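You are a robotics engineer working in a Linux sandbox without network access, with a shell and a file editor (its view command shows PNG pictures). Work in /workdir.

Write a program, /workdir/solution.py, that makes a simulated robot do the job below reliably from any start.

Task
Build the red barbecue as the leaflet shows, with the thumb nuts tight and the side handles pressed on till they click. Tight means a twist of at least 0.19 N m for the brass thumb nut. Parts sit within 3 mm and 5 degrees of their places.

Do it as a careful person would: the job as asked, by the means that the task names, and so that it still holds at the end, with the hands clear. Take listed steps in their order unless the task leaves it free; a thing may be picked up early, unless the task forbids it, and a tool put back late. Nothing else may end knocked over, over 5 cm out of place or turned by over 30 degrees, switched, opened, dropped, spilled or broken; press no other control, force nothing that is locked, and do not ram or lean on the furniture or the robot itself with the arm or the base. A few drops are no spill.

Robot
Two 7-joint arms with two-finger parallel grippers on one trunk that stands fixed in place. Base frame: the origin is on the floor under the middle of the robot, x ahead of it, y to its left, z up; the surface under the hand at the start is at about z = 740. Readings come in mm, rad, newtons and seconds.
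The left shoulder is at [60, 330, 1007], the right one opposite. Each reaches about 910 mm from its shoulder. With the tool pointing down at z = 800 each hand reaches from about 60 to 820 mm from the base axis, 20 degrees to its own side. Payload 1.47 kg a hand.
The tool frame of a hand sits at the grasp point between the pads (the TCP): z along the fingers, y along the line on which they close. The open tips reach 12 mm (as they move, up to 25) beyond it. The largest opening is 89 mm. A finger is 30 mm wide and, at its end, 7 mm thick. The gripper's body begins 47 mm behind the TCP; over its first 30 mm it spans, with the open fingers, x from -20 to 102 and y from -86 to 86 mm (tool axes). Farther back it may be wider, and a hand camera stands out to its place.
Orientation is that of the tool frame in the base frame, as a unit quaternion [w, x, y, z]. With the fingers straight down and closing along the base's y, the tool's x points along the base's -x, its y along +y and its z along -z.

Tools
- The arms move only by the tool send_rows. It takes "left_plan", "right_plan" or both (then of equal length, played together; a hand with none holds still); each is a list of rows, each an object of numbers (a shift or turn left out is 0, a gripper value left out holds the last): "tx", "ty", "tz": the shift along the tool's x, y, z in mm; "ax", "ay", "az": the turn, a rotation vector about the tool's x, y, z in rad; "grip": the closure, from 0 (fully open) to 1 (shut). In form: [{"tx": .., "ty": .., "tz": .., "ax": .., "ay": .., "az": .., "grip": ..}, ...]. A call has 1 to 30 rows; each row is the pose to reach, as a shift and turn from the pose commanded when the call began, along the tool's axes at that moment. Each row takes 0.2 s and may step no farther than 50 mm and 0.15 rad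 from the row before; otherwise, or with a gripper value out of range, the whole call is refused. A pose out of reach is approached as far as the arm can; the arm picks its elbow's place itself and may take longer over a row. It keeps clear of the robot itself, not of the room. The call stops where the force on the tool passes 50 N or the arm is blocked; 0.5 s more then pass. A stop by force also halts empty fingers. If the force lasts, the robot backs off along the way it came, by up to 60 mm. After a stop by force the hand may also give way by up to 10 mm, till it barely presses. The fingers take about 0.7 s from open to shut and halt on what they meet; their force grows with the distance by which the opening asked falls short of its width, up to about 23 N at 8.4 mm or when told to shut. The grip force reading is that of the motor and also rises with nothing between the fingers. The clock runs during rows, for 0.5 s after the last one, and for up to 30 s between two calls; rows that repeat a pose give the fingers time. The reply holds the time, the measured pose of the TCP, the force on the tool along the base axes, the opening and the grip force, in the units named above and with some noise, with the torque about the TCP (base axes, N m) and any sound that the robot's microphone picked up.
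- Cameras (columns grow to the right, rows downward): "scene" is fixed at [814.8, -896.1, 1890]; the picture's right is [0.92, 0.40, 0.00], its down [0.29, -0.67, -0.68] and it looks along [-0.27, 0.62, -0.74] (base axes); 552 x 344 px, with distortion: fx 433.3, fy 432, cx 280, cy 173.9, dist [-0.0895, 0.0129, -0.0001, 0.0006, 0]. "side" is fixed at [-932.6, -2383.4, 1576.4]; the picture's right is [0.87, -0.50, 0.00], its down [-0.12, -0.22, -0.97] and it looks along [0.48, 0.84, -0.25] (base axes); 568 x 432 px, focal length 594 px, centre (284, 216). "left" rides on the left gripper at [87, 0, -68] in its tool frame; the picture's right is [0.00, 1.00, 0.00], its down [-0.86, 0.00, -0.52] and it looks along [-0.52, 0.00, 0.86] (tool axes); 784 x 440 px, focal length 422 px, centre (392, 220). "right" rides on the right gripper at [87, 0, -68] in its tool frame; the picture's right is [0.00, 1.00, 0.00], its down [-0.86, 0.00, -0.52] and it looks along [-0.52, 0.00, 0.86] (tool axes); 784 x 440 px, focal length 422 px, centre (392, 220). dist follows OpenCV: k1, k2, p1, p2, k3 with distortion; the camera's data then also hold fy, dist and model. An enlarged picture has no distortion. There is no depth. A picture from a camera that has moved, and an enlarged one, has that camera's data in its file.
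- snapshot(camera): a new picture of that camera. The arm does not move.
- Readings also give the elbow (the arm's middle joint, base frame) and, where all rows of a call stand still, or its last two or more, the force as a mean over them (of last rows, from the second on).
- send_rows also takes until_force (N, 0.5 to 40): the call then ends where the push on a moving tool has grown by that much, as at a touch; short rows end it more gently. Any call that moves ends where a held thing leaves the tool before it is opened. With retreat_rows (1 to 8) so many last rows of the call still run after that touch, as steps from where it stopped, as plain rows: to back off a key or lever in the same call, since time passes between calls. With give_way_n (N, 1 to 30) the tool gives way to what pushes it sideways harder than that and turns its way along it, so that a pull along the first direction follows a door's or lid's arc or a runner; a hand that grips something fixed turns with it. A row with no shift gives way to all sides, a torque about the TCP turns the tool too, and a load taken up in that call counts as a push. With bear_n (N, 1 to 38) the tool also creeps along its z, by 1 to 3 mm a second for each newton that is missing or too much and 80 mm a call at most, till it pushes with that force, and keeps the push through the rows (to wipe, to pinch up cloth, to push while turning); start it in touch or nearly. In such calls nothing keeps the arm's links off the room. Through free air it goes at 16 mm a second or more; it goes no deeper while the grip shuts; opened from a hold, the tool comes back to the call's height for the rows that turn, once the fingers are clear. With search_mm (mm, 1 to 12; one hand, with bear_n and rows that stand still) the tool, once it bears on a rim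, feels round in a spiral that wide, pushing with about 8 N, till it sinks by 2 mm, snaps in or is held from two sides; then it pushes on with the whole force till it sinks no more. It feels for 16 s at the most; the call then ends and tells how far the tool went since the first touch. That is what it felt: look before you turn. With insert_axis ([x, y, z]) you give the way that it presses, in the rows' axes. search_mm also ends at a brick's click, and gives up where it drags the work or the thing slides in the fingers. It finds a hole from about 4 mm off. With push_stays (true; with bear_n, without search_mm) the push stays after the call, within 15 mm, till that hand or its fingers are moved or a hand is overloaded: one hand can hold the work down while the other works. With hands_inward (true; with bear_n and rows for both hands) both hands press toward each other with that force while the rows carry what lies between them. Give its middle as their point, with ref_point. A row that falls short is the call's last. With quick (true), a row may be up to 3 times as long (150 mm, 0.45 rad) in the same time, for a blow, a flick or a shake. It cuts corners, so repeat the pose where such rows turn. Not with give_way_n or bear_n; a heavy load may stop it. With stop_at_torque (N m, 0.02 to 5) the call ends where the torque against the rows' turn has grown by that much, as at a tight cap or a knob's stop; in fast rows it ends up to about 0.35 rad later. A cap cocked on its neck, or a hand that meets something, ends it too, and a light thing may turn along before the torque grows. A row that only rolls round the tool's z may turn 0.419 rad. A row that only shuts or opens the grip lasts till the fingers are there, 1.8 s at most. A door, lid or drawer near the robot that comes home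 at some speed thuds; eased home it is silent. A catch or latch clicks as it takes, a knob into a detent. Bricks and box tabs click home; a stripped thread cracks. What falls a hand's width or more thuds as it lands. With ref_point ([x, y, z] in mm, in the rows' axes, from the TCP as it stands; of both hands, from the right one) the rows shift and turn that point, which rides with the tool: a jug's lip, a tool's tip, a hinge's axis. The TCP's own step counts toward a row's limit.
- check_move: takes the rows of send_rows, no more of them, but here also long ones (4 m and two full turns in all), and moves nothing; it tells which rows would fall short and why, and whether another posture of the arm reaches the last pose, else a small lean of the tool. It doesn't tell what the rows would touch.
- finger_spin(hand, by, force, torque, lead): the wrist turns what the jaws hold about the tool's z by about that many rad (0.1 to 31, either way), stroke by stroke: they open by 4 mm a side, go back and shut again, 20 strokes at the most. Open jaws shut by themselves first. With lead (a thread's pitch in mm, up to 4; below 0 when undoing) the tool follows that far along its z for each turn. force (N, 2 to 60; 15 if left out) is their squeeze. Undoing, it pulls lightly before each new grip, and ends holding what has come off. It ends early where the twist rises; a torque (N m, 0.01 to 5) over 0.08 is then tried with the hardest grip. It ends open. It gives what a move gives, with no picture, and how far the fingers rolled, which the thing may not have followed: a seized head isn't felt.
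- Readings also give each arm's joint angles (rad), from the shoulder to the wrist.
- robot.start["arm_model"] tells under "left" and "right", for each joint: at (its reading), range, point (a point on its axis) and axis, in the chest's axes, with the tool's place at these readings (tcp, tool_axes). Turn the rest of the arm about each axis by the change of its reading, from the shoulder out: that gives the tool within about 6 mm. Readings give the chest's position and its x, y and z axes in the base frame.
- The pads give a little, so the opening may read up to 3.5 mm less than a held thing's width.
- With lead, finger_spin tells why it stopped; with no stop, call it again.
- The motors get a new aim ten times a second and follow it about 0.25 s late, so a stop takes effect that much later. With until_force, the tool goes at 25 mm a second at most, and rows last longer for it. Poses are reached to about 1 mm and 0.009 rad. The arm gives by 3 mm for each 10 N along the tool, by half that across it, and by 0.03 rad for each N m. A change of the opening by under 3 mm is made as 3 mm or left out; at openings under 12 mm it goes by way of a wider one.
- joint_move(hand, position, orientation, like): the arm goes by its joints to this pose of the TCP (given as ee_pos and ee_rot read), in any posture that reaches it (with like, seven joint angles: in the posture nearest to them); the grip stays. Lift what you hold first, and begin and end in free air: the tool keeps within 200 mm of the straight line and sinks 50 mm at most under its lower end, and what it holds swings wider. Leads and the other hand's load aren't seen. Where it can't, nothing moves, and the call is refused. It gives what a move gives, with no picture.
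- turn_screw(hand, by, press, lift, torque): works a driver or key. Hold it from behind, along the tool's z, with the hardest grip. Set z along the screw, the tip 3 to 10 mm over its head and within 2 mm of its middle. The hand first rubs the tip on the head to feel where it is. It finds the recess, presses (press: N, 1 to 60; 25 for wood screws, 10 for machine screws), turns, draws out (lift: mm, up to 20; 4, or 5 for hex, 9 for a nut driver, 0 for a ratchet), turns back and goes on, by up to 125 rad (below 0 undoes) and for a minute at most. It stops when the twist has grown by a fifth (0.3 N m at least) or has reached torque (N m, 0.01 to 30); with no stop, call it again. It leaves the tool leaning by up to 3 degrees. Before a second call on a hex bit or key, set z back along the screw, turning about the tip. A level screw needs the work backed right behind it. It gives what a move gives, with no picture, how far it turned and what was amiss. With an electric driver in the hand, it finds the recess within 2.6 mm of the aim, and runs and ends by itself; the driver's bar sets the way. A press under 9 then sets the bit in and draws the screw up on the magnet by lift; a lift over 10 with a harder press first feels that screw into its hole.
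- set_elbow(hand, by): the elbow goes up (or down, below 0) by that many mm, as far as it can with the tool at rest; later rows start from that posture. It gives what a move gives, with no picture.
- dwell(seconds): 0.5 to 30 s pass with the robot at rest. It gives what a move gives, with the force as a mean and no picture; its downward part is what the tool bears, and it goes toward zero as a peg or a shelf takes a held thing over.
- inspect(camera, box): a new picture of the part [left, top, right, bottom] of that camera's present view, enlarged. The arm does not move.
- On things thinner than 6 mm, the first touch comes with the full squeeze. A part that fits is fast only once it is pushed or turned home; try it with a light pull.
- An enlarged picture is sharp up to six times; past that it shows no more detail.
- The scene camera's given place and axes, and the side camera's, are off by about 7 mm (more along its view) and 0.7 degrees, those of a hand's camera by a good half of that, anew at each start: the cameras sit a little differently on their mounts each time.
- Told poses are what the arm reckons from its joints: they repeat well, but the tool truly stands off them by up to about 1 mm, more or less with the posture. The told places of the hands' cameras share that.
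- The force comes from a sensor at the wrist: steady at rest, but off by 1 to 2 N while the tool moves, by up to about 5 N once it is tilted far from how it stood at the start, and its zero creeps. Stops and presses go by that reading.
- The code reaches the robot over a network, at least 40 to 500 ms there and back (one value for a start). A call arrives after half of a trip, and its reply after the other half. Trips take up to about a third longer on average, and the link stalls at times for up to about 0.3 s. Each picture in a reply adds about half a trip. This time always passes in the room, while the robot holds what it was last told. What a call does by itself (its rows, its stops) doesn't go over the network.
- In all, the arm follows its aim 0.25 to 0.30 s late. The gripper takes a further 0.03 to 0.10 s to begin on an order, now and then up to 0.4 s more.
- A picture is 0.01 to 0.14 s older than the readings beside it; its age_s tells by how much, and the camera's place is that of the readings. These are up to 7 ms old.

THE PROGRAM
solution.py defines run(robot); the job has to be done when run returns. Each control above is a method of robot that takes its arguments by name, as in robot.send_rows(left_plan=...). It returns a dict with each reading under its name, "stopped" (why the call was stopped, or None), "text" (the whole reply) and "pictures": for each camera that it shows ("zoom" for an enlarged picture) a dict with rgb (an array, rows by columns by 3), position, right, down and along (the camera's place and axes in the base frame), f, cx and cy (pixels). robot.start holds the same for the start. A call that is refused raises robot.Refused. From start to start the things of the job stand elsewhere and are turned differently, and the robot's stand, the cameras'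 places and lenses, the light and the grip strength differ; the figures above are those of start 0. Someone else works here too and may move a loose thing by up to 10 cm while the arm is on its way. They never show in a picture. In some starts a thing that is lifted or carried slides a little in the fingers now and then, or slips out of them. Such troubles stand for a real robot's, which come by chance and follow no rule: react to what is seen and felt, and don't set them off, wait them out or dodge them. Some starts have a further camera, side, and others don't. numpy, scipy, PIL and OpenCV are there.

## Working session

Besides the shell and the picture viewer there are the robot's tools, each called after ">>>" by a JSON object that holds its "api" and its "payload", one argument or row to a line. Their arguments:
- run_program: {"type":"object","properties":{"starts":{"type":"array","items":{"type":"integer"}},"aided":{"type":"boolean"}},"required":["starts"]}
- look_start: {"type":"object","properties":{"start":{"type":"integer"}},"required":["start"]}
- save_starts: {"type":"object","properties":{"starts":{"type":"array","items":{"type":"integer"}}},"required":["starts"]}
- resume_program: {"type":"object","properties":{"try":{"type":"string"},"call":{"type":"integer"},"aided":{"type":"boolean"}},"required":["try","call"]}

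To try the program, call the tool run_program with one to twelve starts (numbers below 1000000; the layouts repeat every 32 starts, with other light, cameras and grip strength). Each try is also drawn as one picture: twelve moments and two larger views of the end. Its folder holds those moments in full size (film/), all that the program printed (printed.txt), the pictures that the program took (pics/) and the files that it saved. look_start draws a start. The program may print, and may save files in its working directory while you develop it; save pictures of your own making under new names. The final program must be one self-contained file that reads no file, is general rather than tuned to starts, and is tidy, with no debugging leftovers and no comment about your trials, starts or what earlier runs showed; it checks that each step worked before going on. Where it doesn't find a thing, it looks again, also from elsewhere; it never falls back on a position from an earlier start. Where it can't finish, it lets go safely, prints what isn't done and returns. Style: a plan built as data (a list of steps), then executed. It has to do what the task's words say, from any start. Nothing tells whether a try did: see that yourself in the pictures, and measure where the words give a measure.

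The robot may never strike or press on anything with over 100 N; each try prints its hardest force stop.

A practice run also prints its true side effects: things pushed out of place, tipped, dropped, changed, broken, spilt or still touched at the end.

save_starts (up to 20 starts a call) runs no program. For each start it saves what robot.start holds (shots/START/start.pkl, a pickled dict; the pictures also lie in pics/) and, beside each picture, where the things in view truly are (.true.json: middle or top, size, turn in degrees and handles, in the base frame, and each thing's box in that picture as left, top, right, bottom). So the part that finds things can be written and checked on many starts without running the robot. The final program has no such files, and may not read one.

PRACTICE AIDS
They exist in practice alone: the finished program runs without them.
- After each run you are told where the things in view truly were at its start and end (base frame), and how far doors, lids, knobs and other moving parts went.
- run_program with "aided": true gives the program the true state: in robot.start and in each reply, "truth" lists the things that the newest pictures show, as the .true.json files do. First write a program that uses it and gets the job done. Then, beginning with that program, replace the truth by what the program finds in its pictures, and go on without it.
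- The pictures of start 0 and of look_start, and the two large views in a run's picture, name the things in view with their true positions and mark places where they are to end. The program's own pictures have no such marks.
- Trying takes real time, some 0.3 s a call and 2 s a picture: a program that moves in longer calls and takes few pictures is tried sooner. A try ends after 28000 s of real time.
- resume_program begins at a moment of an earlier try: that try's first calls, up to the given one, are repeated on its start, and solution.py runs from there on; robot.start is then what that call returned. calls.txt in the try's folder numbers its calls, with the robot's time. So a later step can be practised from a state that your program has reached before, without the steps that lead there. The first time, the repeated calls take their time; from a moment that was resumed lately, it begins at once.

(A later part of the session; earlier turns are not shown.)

>>> {"api": "run_program", "payload": {
  "starts": [218,219,220,221,222,223,224,225,226,227],
  "aided": true
}}

```text
start 218: the program ran to its end; ended at 410 s after 223 calls; force stops 0; side effects: tg cup is still touched; picture: runs/036_start218/film.png
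truly, at the start (base frame, mm): red firebox middle [584.0, -11.0, 796.0], turned -91.0 degrees; short burner tube middle [482.0, -323.0, 749.0], turned -94.0 degrees; short heat tent middle [590.0, -475.0, 750.0], turned 6.0 degrees; narrow iron grate middle [390.0, 315.0, 746.0], turned -93.0 degrees; short burner tube middle [432.0, -386.0, 749.0], turned -89.0 degrees; short heat tent middle [678.0, -457.0, 750.0], turned 180.0 degrees; narrow iron grate middle [392.0, 470.0, 746.0], turned -93.0 degrees; short burner tube middle [397.0, -438.0, 749.0], turned -90.0 degrees; short heat tent middle [753.0, -445.0, 750.0], turned 0.0 degrees; narrow iron grate middle [616.0, 393.0, 746.0], turned -3.0 degrees; flame channel middle [372.0, 216.0, 747.0], turned -5.0 degrees; rack post middle [489.0, -507.0, 806.0], turned -90.0 degrees; flame channel middle [307.0, -258.0, 747.0], turned -15.0 degrees; rack post middle [489.0, -557.0, 806.0], turned -90.0 degrees; warming rack middle [338.0, -19.0, 748.0], turned -76.0 degrees; grease cup middle [907.0, -375.0, 761.0], turned -55.0 degrees
truly, at the end (base frame, mm): red firebox middle [584.0, -11.0, 796.0], turned -91.0 degrees; short burner tube middle [565.0, -196.0, 829.0], turned -75.0 degrees; short heat tent middle [596.0, -145.0, 841.0], turned 51.0 degrees; narrow iron grate middle [390.0, 315.0, 746.0], turned -93.0 degrees; short burner tube middle [432.0, -386.0, 749.0], turned -89.0 degrees; short heat tent middle [678.0, -457.0, 750.0], turned 180.0 degrees; narrow iron grate middle [392.0, 470.0, 746.0], turned -93.0 degrees; short burner tube middle [476.0, -270.0, 750.0], turned -110.0 degrees; short heat tent middle [753.0, -445.0, 750.0], turned 0.0 degrees; narrow iron grate middle [616.0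, 393.0, 746.0], turned -3.0 degrees; flame channel middle [560.0, 66.0, 792.0], turned 179.0 degrees; rack post middle [615.0, 0.0, 791.0], turned -51.0 degrees; flame channel middle [307.0, -258.0, 747.0], turned -15.0 degrees; rack post middle [489.0, -557.0, 806.0], turned -90.0 degrees; warming rack middle [338.0, -19.0, 748.0], turned -76.0 degrees; grease cup middle [908.0, -375.0, 818.0], turned -55.0 degrees

start 219: the program ran to its end; ended at 420 s after 224 calls; force stops 0; side effects: none; picture: runs/036_start219/film.png
truly, at the start (base frame, mm): red firebox middle [509.0, 18.0, 796.0], turned -87.0 degrees; short burner tube middle [373.0, -256.0, 749.0], turned 89.0 degrees; short heat tent middle [537.0, -421.0, 750.0], turned 2.0 degrees; narrow iron grate middle [341.0, 362.0, 746.0], turned -94.0 degrees; short burner tube middle [348.0, -327.0, 749.0], turned -83.0 degrees; short heat tent middle [615.0, -411.0, 750.0], turned 0.0 degrees; narrow iron grate middle [367.0, 513.0, 746.0], turned -89.0 degrees; short burner tube middle [340.0, -386.0, 749.0], turned -89.0 degrees; short heat tent middle [760.0, -456.0, 750.0], turned -139.0 degrees; narrow iron grate middle [590.0, 412.0, 746.0], turned 2.0 degrees; flame channel middle [281.0, 240.0, 747.0], turned 162.0 degrees; rack post middle [439.0, -464.0, 806.0], turned -94.0 degrees; flame channel middle [321.0, -140.0, 747.0], turned -84.0 degrees; rack post middle [436.0, -514.0, 806.0], turned -94.0 degrees; warming rack middle [262.0, -17.0, 748.0], turned -89.0 degrees; grease cup middle [753.0, -299.0, 761.0], turned -116.0 degrees
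truly, at the end (base frame, mm): red firebox middle [509.0, 18.0, 796.0], turned -87.0 degrees; short burner tube middle [373.0, -256.0, 749.0], turned 89.0 degrees; short heat tent middle [531.0, -237.0, 802.0], turned 23.0 degrees; narrow iron grate middle [408.0, 286.0, 754.0], turned -83.0 degrees; short burner tube middle [348.0, -327.0, 749.0], turned -83.0 degrees; short heat tent middle [617.0, -412.0, 750.0], turned -1.0 degrees; narrow iron grate middle [367.0, 513.0, 746.0], turned -89.0 degrees; short burner tube middle [340.0, -386.0, 749.0], turned -89.0 degrees; short heat tent middle [760.0, -456.0, 750.0], turned -139.0 degrees; narrow iron grate middle [590.0, 412.0, 746.0], turned 2.0 degrees; flame channel middle [282.0, 240.0, 747.0], turned 162.0 degrees; rack post middle [569.0, -212.0, 746.0], turned 23.0 degrees; flame channel middle [332.0, -140.0, 747.0], turned -63.0 degrees; rack post middle [436.0, -514.0, 806.0], turned -94.0 degrees; warming rack middle [302.0, -1.0, 752.0], turned -97.0 degrees; grease cup middle [711.0, -273.0, 765.0], turned -109.0 degrees

start 220: the program ran to its end; ended at 442 s after 221 calls; force stops 0; side effects: none; picture: runs/036_start220/film.png
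truly, at the start (base frame, mm): red firebox middle [494.0, 161.0, 796.0], turned -92.0 degrees; short burner tube middle [336.0, -120.0, 749.0], turned -84.0 degrees; short heat tent middle [544.0, -250.0, 750.0], turned 1.0 degrees; narrow iron grate middle [344.0, 546.0, 746.0], turned -90.0 degrees; short burner tube middle [348.0, -184.0, 749.0], turned -88.0 degrees; short heat tent middle [625.0, -215.0, 750.0], turned 2.0 degrees; narrow iron grate middle [361.0, 694.0, 746.0], turned 94.0 degrees; short burner tube middle [388.0, -241.0, 749.0], turned -88.0 degrees; short heat tent middle [771.0, -308.0, 750.0], turned 27.0 degrees; narrow iron grate middle [587.0, 572.0, 746.0], turned 3.0 degrees; flame channel middle [251.0, 431.0, 747.0], turned 27.0 degrees; rack post middle [439.0, -307.0, 806.0], turned -90.0 degrees; flame channel middle [266.0, -55.0, 747.0], turned 7.0 degrees; rack post middle [439.0, -357.0, 806.0], turned -90.0 degrees; warming rack middle [263.0, 181.0, 748.0], turned -95.0 degrees; grease cup middle [753.0, -143.0, 761.0], turned -61.0 degrees
truly, at the end (base frame, mm): red firebox middle [494.0, 161.0, 796.0], turned -92.0 degrees; short burner tube middle [502.0, 136.0, 809.0], turned -119.0 degrees; short heat tent middle [544.0, -250.0, 750.0], turned 1.0 degrees; narrow iron grate middle [344.0, 546.0, 746.0], turned -90.0 degrees; short burner tube middle [348.0, -184.0, 749.0], turned -88.0 degrees; short heat tent middle [624.0, -217.0, 750.0], turned 3.0 degrees; narrow iron grate middle [361.0, 694.0, 746.0], turned 94.0 degrees; short burner tube middle [442.0, -26.0, 749.0], turned -89.0 degrees; short heat tent middle [622.0, -78.0, 749.0], turned -96.0 degrees; narrow iron grate middle [587.0, 572.0, 746.0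], turned 3.0 degrees; flame channel middle [500.0, 246.0, 792.0], turned -95.0 degrees; rack post middle [439.0, -307.0, 806.0], turned -90.0 degrees; flame channel middle [476.0, 120.0, 792.0], turned 84.0 degrees; rack post middle [439.0, -357.0, 806.0], turned -90.0 degrees; warming rack middle [263.0, 181.0, 748.0], turned -95.0 degrees; grease cup middle [760.0, -149.0, 761.0], turned -64.0 degrees

start 221: the program ran to its end; ended at 410 s after 223 calls; force stops 0; side effects: none; picture: runs/036_start221/film.png
truly, at the start (base frame, mm): red firebox middle [556.0, 83.0, 796.0], turned -89.0 degrees; short burner tube middle [390.0, -200.0, 749.0], turned -82.0 degrees; short heat tent middle [587.0, -388.0, 750.0], turned 2.0 degrees; narrow iron grate middle [405.0, 402.0, 746.0], turned -93.0 degrees; short burner tube middle [390.0, -276.0, 749.0], turned -90.0 degrees; short heat tent middle [676.0, -326.0, 750.0], turned -2.0 degrees; narrow iron grate middle [391.0, 560.0, 746.0], turned -90.0 degrees; short burner tube middle [378.0, -338.0, 749.0], turned -90.0 degrees; short heat tent middle [751.0, -361.0, 750.0], turned -1.0 degrees; narrow iron grate middle [639.0, 480.0, 746.0], turned -167.0 degrees; flame channel middle [304.0, 307.0, 747.0], turned -6.0 degrees; rack post middle [503.0, -404.0, 806.0], turned -89.0 degrees; flame channel middle [248.0, -178.0, 747.0], turned 94.0 degrees; rack post middle [504.0, -454.0, 806.0], turned -89.0 degrees; warming rack middle [335.0, 75.0, 748.0], turned -87.0 degrees; grease cup middle [926.0, -200.0, 761.0], turned -71.0 degrees
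truly, at the end (base frame, mm): red firebox middle [556.0, 83.0, 796.0], turned -89.0 degrees; short burner tube middle [390.0, -200.0, 749.0], turned -82.0 degrees; short heat tent middle [588.0, -389.0, 750.0], turned 2.0 degrees; narrow iron grate middle [405.0, 402.0, 746.0], turned -93.0 degrees; short burner tube middle [390.0, -276.0, 749.0], turned -90.0 degrees; short heat tent middle [676.0, -326.0, 750.0], turned -2.0 degrees; narrow iron grate middle [489.0, 358.0, 759.0], turned 99.0 degrees; short burner tube middle [378.0, -338.0, 749.0], turned -90.0 degrees; short heat tent middle [723.0, -178.0, 749.0], turned -128.0 degrees; narrow iron grate middle [639.0, 480.0, 746.0], turned -167.0 degrees; flame channel middle [330.0, 192.0, 761.0], turned -135.0 degrees; rack post middle [601.0, 169.0, 801.0], turned 82.0 degrees; flame channel middle [248.0, -178.0, 747.0], turned 94.0 degrees; rack post middle [504.0, -454.0, 806.0], turned -89.0 degrees; warming rack middle [335.0, 75.0, 748.0], turned -87.0 degrees; grease cup middle [560.0, -196.0, 761.0], turned 51.0 degrees

start 222: the program ran to its end; ended at 359 s after 201 calls; force stops 0; side effects: none; picture: runs/036_start222/film.png
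truly, at the start (base frame, mm): red firebox middle [559.0, 92.0, 796.0], turned -92.0 degrees; short burner tube middle [366.0, -222.0, 749.0], turned -96.0 degrees; short heat tent middle [568.0, -304.0, 750.0], turned -3.0 degrees; narrow iron grate middle [400.0, 414.0, 746.0], turned -90.0 degrees; short burner tube middle [390.0, -276.0, 749.0], turned -90.0 degrees; short heat tent middle [669.0, -295.0, 750.0], turned -177.0 degrees; narrow iron grate middle [423.0, 552.0, 746.0], turned -86.0 degrees; short burner tube middle [357.0, -329.0, 749.0], turned -94.0 degrees; short heat tent middle [847.0, -380.0, 750.0], turned 115.0 degrees; narrow iron grate middle [629.0, 469.0, 746.0], turned 0.0 degrees; flame channel middle [334.0, 309.0, 747.0], turned -14.0 degrees; rack post middle [481.0, -414.0, 806.0], turned -92.0 degrees; flame channel middle [329.0, -164.0, 747.0], turned 0.0 degrees; rack post middle [480.0, -464.0, 806.0], turned -92.0 degrees; warming rack middle [336.0, 67.0, 748.0], turned -89.0 degrees; grease cup middle [885.0, -192.0, 761.0], turned 140.0 degrees
truly, at the end (base frame, mm): red firebox middle [559.0, 92.0, 796.0], turned -92.0 degrees; short burner tube middle [428.0, -181.0, 749.0], turned 102.0 degrees; short heat tent middle [568.0, -304.0, 750.0], turned -3.0 degrees; narrow iron grate middle [400.0, 414.0, 746.0], turned -90.0 degrees; short burner tube middle [515.0, -15.0, 832.0], turned -94.0 degrees; short heat tent middle [669.0, -295.0, 750.0], turned -177.0 degrees; narrow iron grate middle [527.0, 248.0, 855.0], turned -90.0 degrees; short burner tube middle [357.0, -329.0, 749.0], turned -94.0 degrees; short heat tent middle [847.0, -380.0, 750.0], turned 115.0 degrees; narrow iron grate middle [629.0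, 469.0, 746.0], turned 0.0 degrees; flame channel middle [521.0, 206.0, 874.0], turned 47.0 degrees; rack post middle [481.0, -414.0, 806.0], turned -92.0 degrees; flame channel middle [330.0, -164.0, 747.0], turned 0.0 degrees; rack post middle [480.0, -464.0, 806.0], turned -92.0 degrees; warming rack middle [336.0, 67.0, 748.0], turned -89.0 degrees; grease cup middle [885.0, -192.0, 761.0], turned 140.0 degrees

start 223: the program ran to its end; ended at 492 s after 234 calls; force stops 0; side effects: none; picture: runs/036_start223/film.png
truly, at the start (base frame, mm): red firebox middle [523.0, 81.0, 796.0], turned -83.0 degrees; short burner tube middle [305.0, -210.0, 749.0], turned -94.0 degrees; short heat tent middle [527.0, -333.0, 750.0], turned -2.0 degrees; narrow iron grate middle [380.0, 402.0, 746.0], turned -90.0 degrees; short burner tube middle [361.0, -288.0, 749.0], turned -92.0 degrees; short heat tent middle [609.0, -456.0, 750.0], turned 179.0 degrees; narrow iron grate middle [329.0, 570.0, 746.0], turned -95.0 degrees; short burner tube middle [351.0, -337.0, 749.0], turned -90.0 degrees; short heat tent middle [692.0, -333.0, 750.0], turned -4.0 degrees; narrow iron grate middle [598.0, 476.0, 746.0], turned 5.0 degrees; flame channel middle [316.0, 111.0, 747.0], turned -90.0 degrees; rack post middle [422.0, -402.0, 806.0], turned -90.0 degrees; flame channel middle [272.0, -161.0, 747.0], turned -2.0 degrees; rack post middle [423.0, -452.0, 806.0], turned -90.0 degrees; warming rack middle [238.0, 86.0, 748.0], turned -91.0 degrees; grease cup middle [777.0, -402.0, 761.0], turned -4.0 degrees
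truly, at the end (base frame, mm): red firebox middle [523.0, 81.0, 796.0], turned -84.0 degrees; short burner tube middle [304.0, -213.0, 749.0], turned -95.0 degrees; short heat tent middle [527.0, -334.0, 750.0], turned -1.0 degrees; narrow iron grate middle [379.0, 407.0, 746.0], turned -88.0 degrees; short burner tube middle [435.0, -252.0, 751.0], turned 48.0 degrees; short heat tent middle [556.0, -194.0, 749.0], turned 70.0 degrees; narrow iron grate middle [437.0, 336.0, 797.0], turned -95.0 degrees; short burner tube middle [417.0, -179.0, 750.0], turned 59.0 degrees; short heat tent middle [692.0, -333.0, 750.0], turned -4.0 degrees; narrow iron grate middle [598.0, 476.0, 746.0], turned 5.0 degrees; flame channel middle [316.0, 111.0, 747.0], turned -90.0 degrees; rack post middle [464.0, -243.0, 768.0], turned -24.0 degrees; flame channel middle [272.0, -161.0, 747.0], turned -2.0 degrees; rack post middle [423.0, -452.0, 806.0], turned -90.0 degrees; warming rack middle [238.0, 86.0, 748.0], turned -91.0 degrees; grease cup middle [455.0, -132.0, 821.0], turned 65.0 degrees

start 224: the program ran to its end; ended at 402 s after 196 calls; force stops 0; side effects: none; picture: runs/036_start224/film.png
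truly, at the start (base frame, mm): red firebox middle [494.0, 204.0, 796.0], turned -90.0 degrees; short burner tube middle [327.0, -67.0, 749.0], turned -91.0 degrees; short heat tent middle [527.0, -207.0, 750.0], turned 0.0 degrees; narrow iron grate middle [358.0, 558.0, 746.0], turned -86.0 degrees; short burner tube middle [329.0, -120.0, 749.0], turned -92.0 degrees; short heat tent middle [618.0, -199.0, 750.0], turned 0.0 degrees; narrow iron grate middle [338.0, 717.0, 746.0], turned -86.0 degrees; short burner tube middle [361.0, -190.0, 749.0], turned 88.0 degrees; short heat tent middle [704.0, -196.0, 750.0], turned -6.0 degrees; narrow iron grate middle [610.0, 660.0, 746.0], turned -3.0 degrees; flame channel middle [278.0, 450.0, 747.0], turned 16.0 degrees; rack post middle [451.0, -258.0, 806.0], turned -91.0 degrees; flame channel middle [285.0, -16.0, 747.0], turned 0.0 degrees; rack post middle [450.0, -308.0, 806.0], turned -91.0 degrees; warming rack middle [293.0, 214.0, 748.0], turned -92.0 degrees; grease cup middle [849.0, -149.0, 761.0], turned -1.0 degrees
truly, at the end (base frame, mm): red firebox middle [494.0, 204.0, 796.0], turned -90.0 degrees; short burner tube middle [324.0, -75.0, 749.0], turned -84.0 degrees; short heat tent middle [527.0, -207.0, 750.0], turned 0.0 degrees; narrow iron grate middle [358.0, 558.0, 746.0], turned -86.0 degrees; short burner tube middle [340.0, 0.0, 796.0], turned 153.0 degrees; short heat tent middle [618.0, -199.0, 750.0], turned 0.0 degrees; narrow iron grate middle [338.0, 717.0, 746.0], turned -86.0 degrees; short burner tube middle [361.0, -190.0, 749.0], turned 88.0 degrees; short heat tent middle [704.0, -196.0, 750.0], turned -6.0 degrees; narrow iron grate middle [592.0, 560.0, 746.0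], turned -14.0 degrees; flame channel middle [379.0, 299.0, 851.0], turned -9.0 degrees; rack post middle [431.0, 37.0, 746.0], turned 133.0 degrees; flame channel middle [284.0, -10.0, 747.0], turned 2.0 degrees; rack post middle [450.0, -308.0, 806.0], turned -91.0 degrees; warming rack middle [293.0, 214.0, 748.0], turned -92.0 degrees; grease cup middle [797.0, -177.0, 761.0], turned -6.0 degrees

start 225: the program ran to its end; ended at 372 s after 195 calls; force stops 0; side effects: none; picture: runs/036_start225/film.png
truly, at the start (base frame, mm): red firebox middle [591.0, -23.0, 796.0], turned -87.0 degrees; short burner tube middle [368.0, -307.0, 749.0], turned -81.0 degrees; short heat tent middle [588.0, -492.0, 750.0], turned -3.0 degrees; narrow iron grate middle [386.0, 309.0, 746.0], turned -94.0 degrees; short burner tube middle [379.0, -375.0, 749.0], turned -85.0 degrees; short heat tent middle [681.0, -478.0, 750.0], turned -3.0 degrees; narrow iron grate middle [424.0, 467.0, 746.0], turned -90.0 degrees; short burner tube middle [365.0, -451.0, 749.0], turned -82.0 degrees; short heat tent middle [844.0, -482.0, 750.0], turned -47.0 degrees; narrow iron grate middle [635.0, 363.0, 746.0], turned -4.0 degrees; flame channel middle [339.0, 200.0, 747.0], turned 2.0 degrees; rack post middle [494.0, -523.0, 806.0], turned -88.0 degrees; flame channel middle [393.0, -104.0, 747.0], turned -110.0 degrees; rack post middle [496.0, -573.0, 806.0], turned -88.0 degrees; warming rack middle [302.0, -40.0, 748.0], turned -90.0 degrees; grease cup middle [754.0, -315.0, 761.0], turned 99.0 degrees
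truly, at the end (base frame, mm): red firebox middle [591.0, -23.0, 796.0], turned -87.0 degrees; short burner tube middle [382.0, -1.0, 789.0], turned -49.0 degrees; short heat tent middle [588.0, -492.0, 750.0], turned -3.0 degrees; narrow iron grate middle [386.0, 309.0, 746.0], turned -94.0 degrees; short burner tube middle [477.0, -332.0, 749.0], turned -109.0 degrees; short heat tent middle [294.0, -299.0, 752.0], turned 88.0 degrees; narrow iron grate middle [424.0, 467.0, 746.0], turned -90.0 degrees; short burner tube middle [365.0, -451.0, 749.0], turned -82.0 degrees; short heat tent middle [844.0, -482.0, 750.0], turned -47.0 degrees; narrow iron grate middle [635.0, 363.0, 746.0], turned -4.0 degrees; flame channel middle [475.0, 69.0, 851.0], turned -28.0 degrees; rack post middle [680.0, -202.0, 798.0], turned 4.0 degrees; flame channel middle [366.0, -80.0, 767.0], turned -90.0 degrees; rack post middle [496.0, -573.0, 806.0], turned -88.0 degrees; warming rack middle [301.0, -40.0, 748.0], turned -90.0 degrees; grease cup middle [754.0, -315.0, 761.0], turned 99.0 degrees

start 226: the program ran to its end; ended at 466 s after 251 calls; force stops 0; side effects: none; picture: runs/036_start226/film.png
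truly, at the start (base frame, mm): red firebox middle [502.0, 134.0, 796.0], turned -93.0 degrees; short burner tube middle [510.0, -145.0, 749.0], turned 87.0 degrees; short heat tent middle [537.0, -311.0, 750.0], turned 3.0 degrees; narrow iron grate middle [359.0, 466.0, 746.0], turned -89.0 degrees; short burner tube middle [377.0, -216.0, 749.0], turned -79.0 degrees; short heat tent middle [671.0, -309.0, 750.0], turned -180.0 degrees; narrow iron grate middle [343.0, 632.0, 746.0], turned -91.0 degrees; short burner tube middle [340.0, -286.0, 749.0], turned -89.0 degrees; short heat tent middle [870.0, -280.0, 750.0], turned 11.0 degrees; narrow iron grate middle [590.0, 560.0, 746.0], turned -4.0 degrees; flame channel middle [277.0, 359.0, 747.0], turned -5.0 degrees; rack post middle [450.0, -346.0, 806.0], turned -91.0 degrees; flame channel middle [229.0, -140.0, 747.0], turned 123.0 degrees; rack post middle [449.0, -396.0, 806.0], turned -91.0 degrees; warming rack middle [274.0, 129.0, 748.0], turned -92.0 degrees; grease cup middle [692.0, -154.0, 761.0], turned -93.0 degrees
truly, at the end (base frame, mm): red firebox middle [502.0, 134.0, 796.0], turned -93.0 degrees; short burner tube middle [511.0, -145.0, 749.0], turned 87.0 degrees; short heat tent middle [524.0, 23.0, 820.0], turned 18.0 degrees; narrow iron grate middle [359.0, 466.0, 746.0], turned -89.0 degrees; short burner tube middle [377.0, -216.0, 749.0], turned -79.0 degrees; short heat tent middle [671.0, -309.0, 750.0], turned -180.0 degrees; narrow iron grate middle [476.0, 454.0, 791.0], turned 1.0 degrees; short burner tube middle [340.0, -286.0, 749.0], turned -89.0 degrees; short heat tent middle [870.0, -280.0, 750.0], turned 11.0 degrees; narrow iron grate middle [590.0,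 560.0, 746.0], turned -4.0 degrees; flame channel middle [277.0, 359.0, 747.0], turned -5.0 degrees; rack post middle [527.0, -362.0, 746.0], turned -135.0 degrees; flame channel middle [238.0, -60.0, 746.0], turned 157.0 degrees; rack post middle [449.0, -396.0, 806.0], turned -91.0 degrees; warming rack middle [411.0, 133.0, 855.0], turned -92.0 degrees; grease cup middle [453.0, -75.0, 765.0], turned -51.0 degrees

start 227: the program ran to its end; ended at 462 s after 262 calls; force stops 1, the hardest at 50 N; side effects: tg channel0 on the floor; picture: runs/036_start227/film.png
truly, at the start (base frame, mm): red firebox middle [551.0, 83.0, 796.0], turned -88.0 degrees; short burner tube middle [409.0, -212.0, 749.0], turned -92.0 degrees; short heat tent middle [579.0, -361.0, 750.0], turned 1.0 degrees; narrow iron grate middle [396.0, 410.0, 746.0], turned -94.0 degrees; short burner tube middle [397.0, -268.0, 749.0], turned -87.0 degrees; short heat tent middle [655.0, -329.0, 750.0], turned 178.0 degrees; narrow iron grate middle [397.0, 583.0, 746.0], turned -93.0 degrees; short burner tube middle [426.0, -325.0, 749.0], turned -86.0 degrees; short heat tent middle [826.0, -396.0, 750.0], turned -84.0 degrees; narrow iron grate middle [599.0, 516.0, 746.0], turned 1.0 degrees; flame channel middle [300.0, 315.0, 747.0], turned 7.0 degrees; rack post middle [500.0, -398.0, 806.0], turned -88.0 degrees; flame channel middle [313.0, -167.0, 747.0], turned -1.0 degrees; rack post middle [502.0, -448.0, 806.0], turned -88.0 degrees; warming rack middle [289.0, 76.0, 748.0], turned -89.0 degrees; grease cup middle [764.0, -188.0, 761.0], turned 50.0 degrees
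truly, at the end (base frame, mm): red firebox middle [551.0, 83.0, 796.0], turned -88.0 degrees; short burner tube middle [556.0, 16.0, 805.0], turned -83.0 degrees; short heat tent middle [580.0, -361.0, 750.0], turned 1.0 degrees; narrow iron grate middle [396.0, 410.0, 746.0], turned -94.0 degrees; short burner tube middle [494.0, -204.0, 750.0], turned -83.0 degrees; short heat tent middle [655.0, -329.0, 750.0], turned 178.0 degrees; narrow iron grate middle [397.0, 583.0, 746.0], turned -93.0 degrees; short burner tube middle [426.0, -325.0, 749.0], turned -86.0 degrees; short heat tent middle [826.0, -396.0, 750.0], turned -84.0 degrees; narrow iron grate middle [599.0, 516.0, 746.0], turned 1.0 degrees; flame channel middle [128.0, 388.0, 6.0], turned -49.0 degrees; rack post middle [500.0, -398.0, 806.0], turned -88.0 degrees; flame channel middle [313.0, -167.0, 747.0], turned -1.0 degrees; rack post middle [502.0, -448.0, 806.0], turned -88.0 degrees; warming rack middle [508.0, 79.0, 853.0], turned -178.0 degrees; grease cup middle [764.0, -188.0, 761.0], turned 50.0 degrees
```

```bash
cd /workdir && wc -l src/* && cat build.sh
```

```text
   239 src/10_geometry.py
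   115 src/15_models.py
   268 src/20_vision.py
   196 src/25_finding.py
    88 src/30_kinematics.py
   111 src/40_arms.py
   182 src/50_bench.py
   183 src/60_survey.py
   220 src/70_planner.py
   328 src/80_fitter.py
   173 src/85_plan.py
  2103 total
#!/bin/bash
# build.sh            -> clean solution.py
# build.sh dev/x.py   -> solution.py with hooks and an experiment's own run()
cd /workdir
cat src/*.py > solution.py
if [ -n "$1" ]; then cat dev/hooks.py "$@" >> solution.py; fi
python3 -m py_compile solution.py
```

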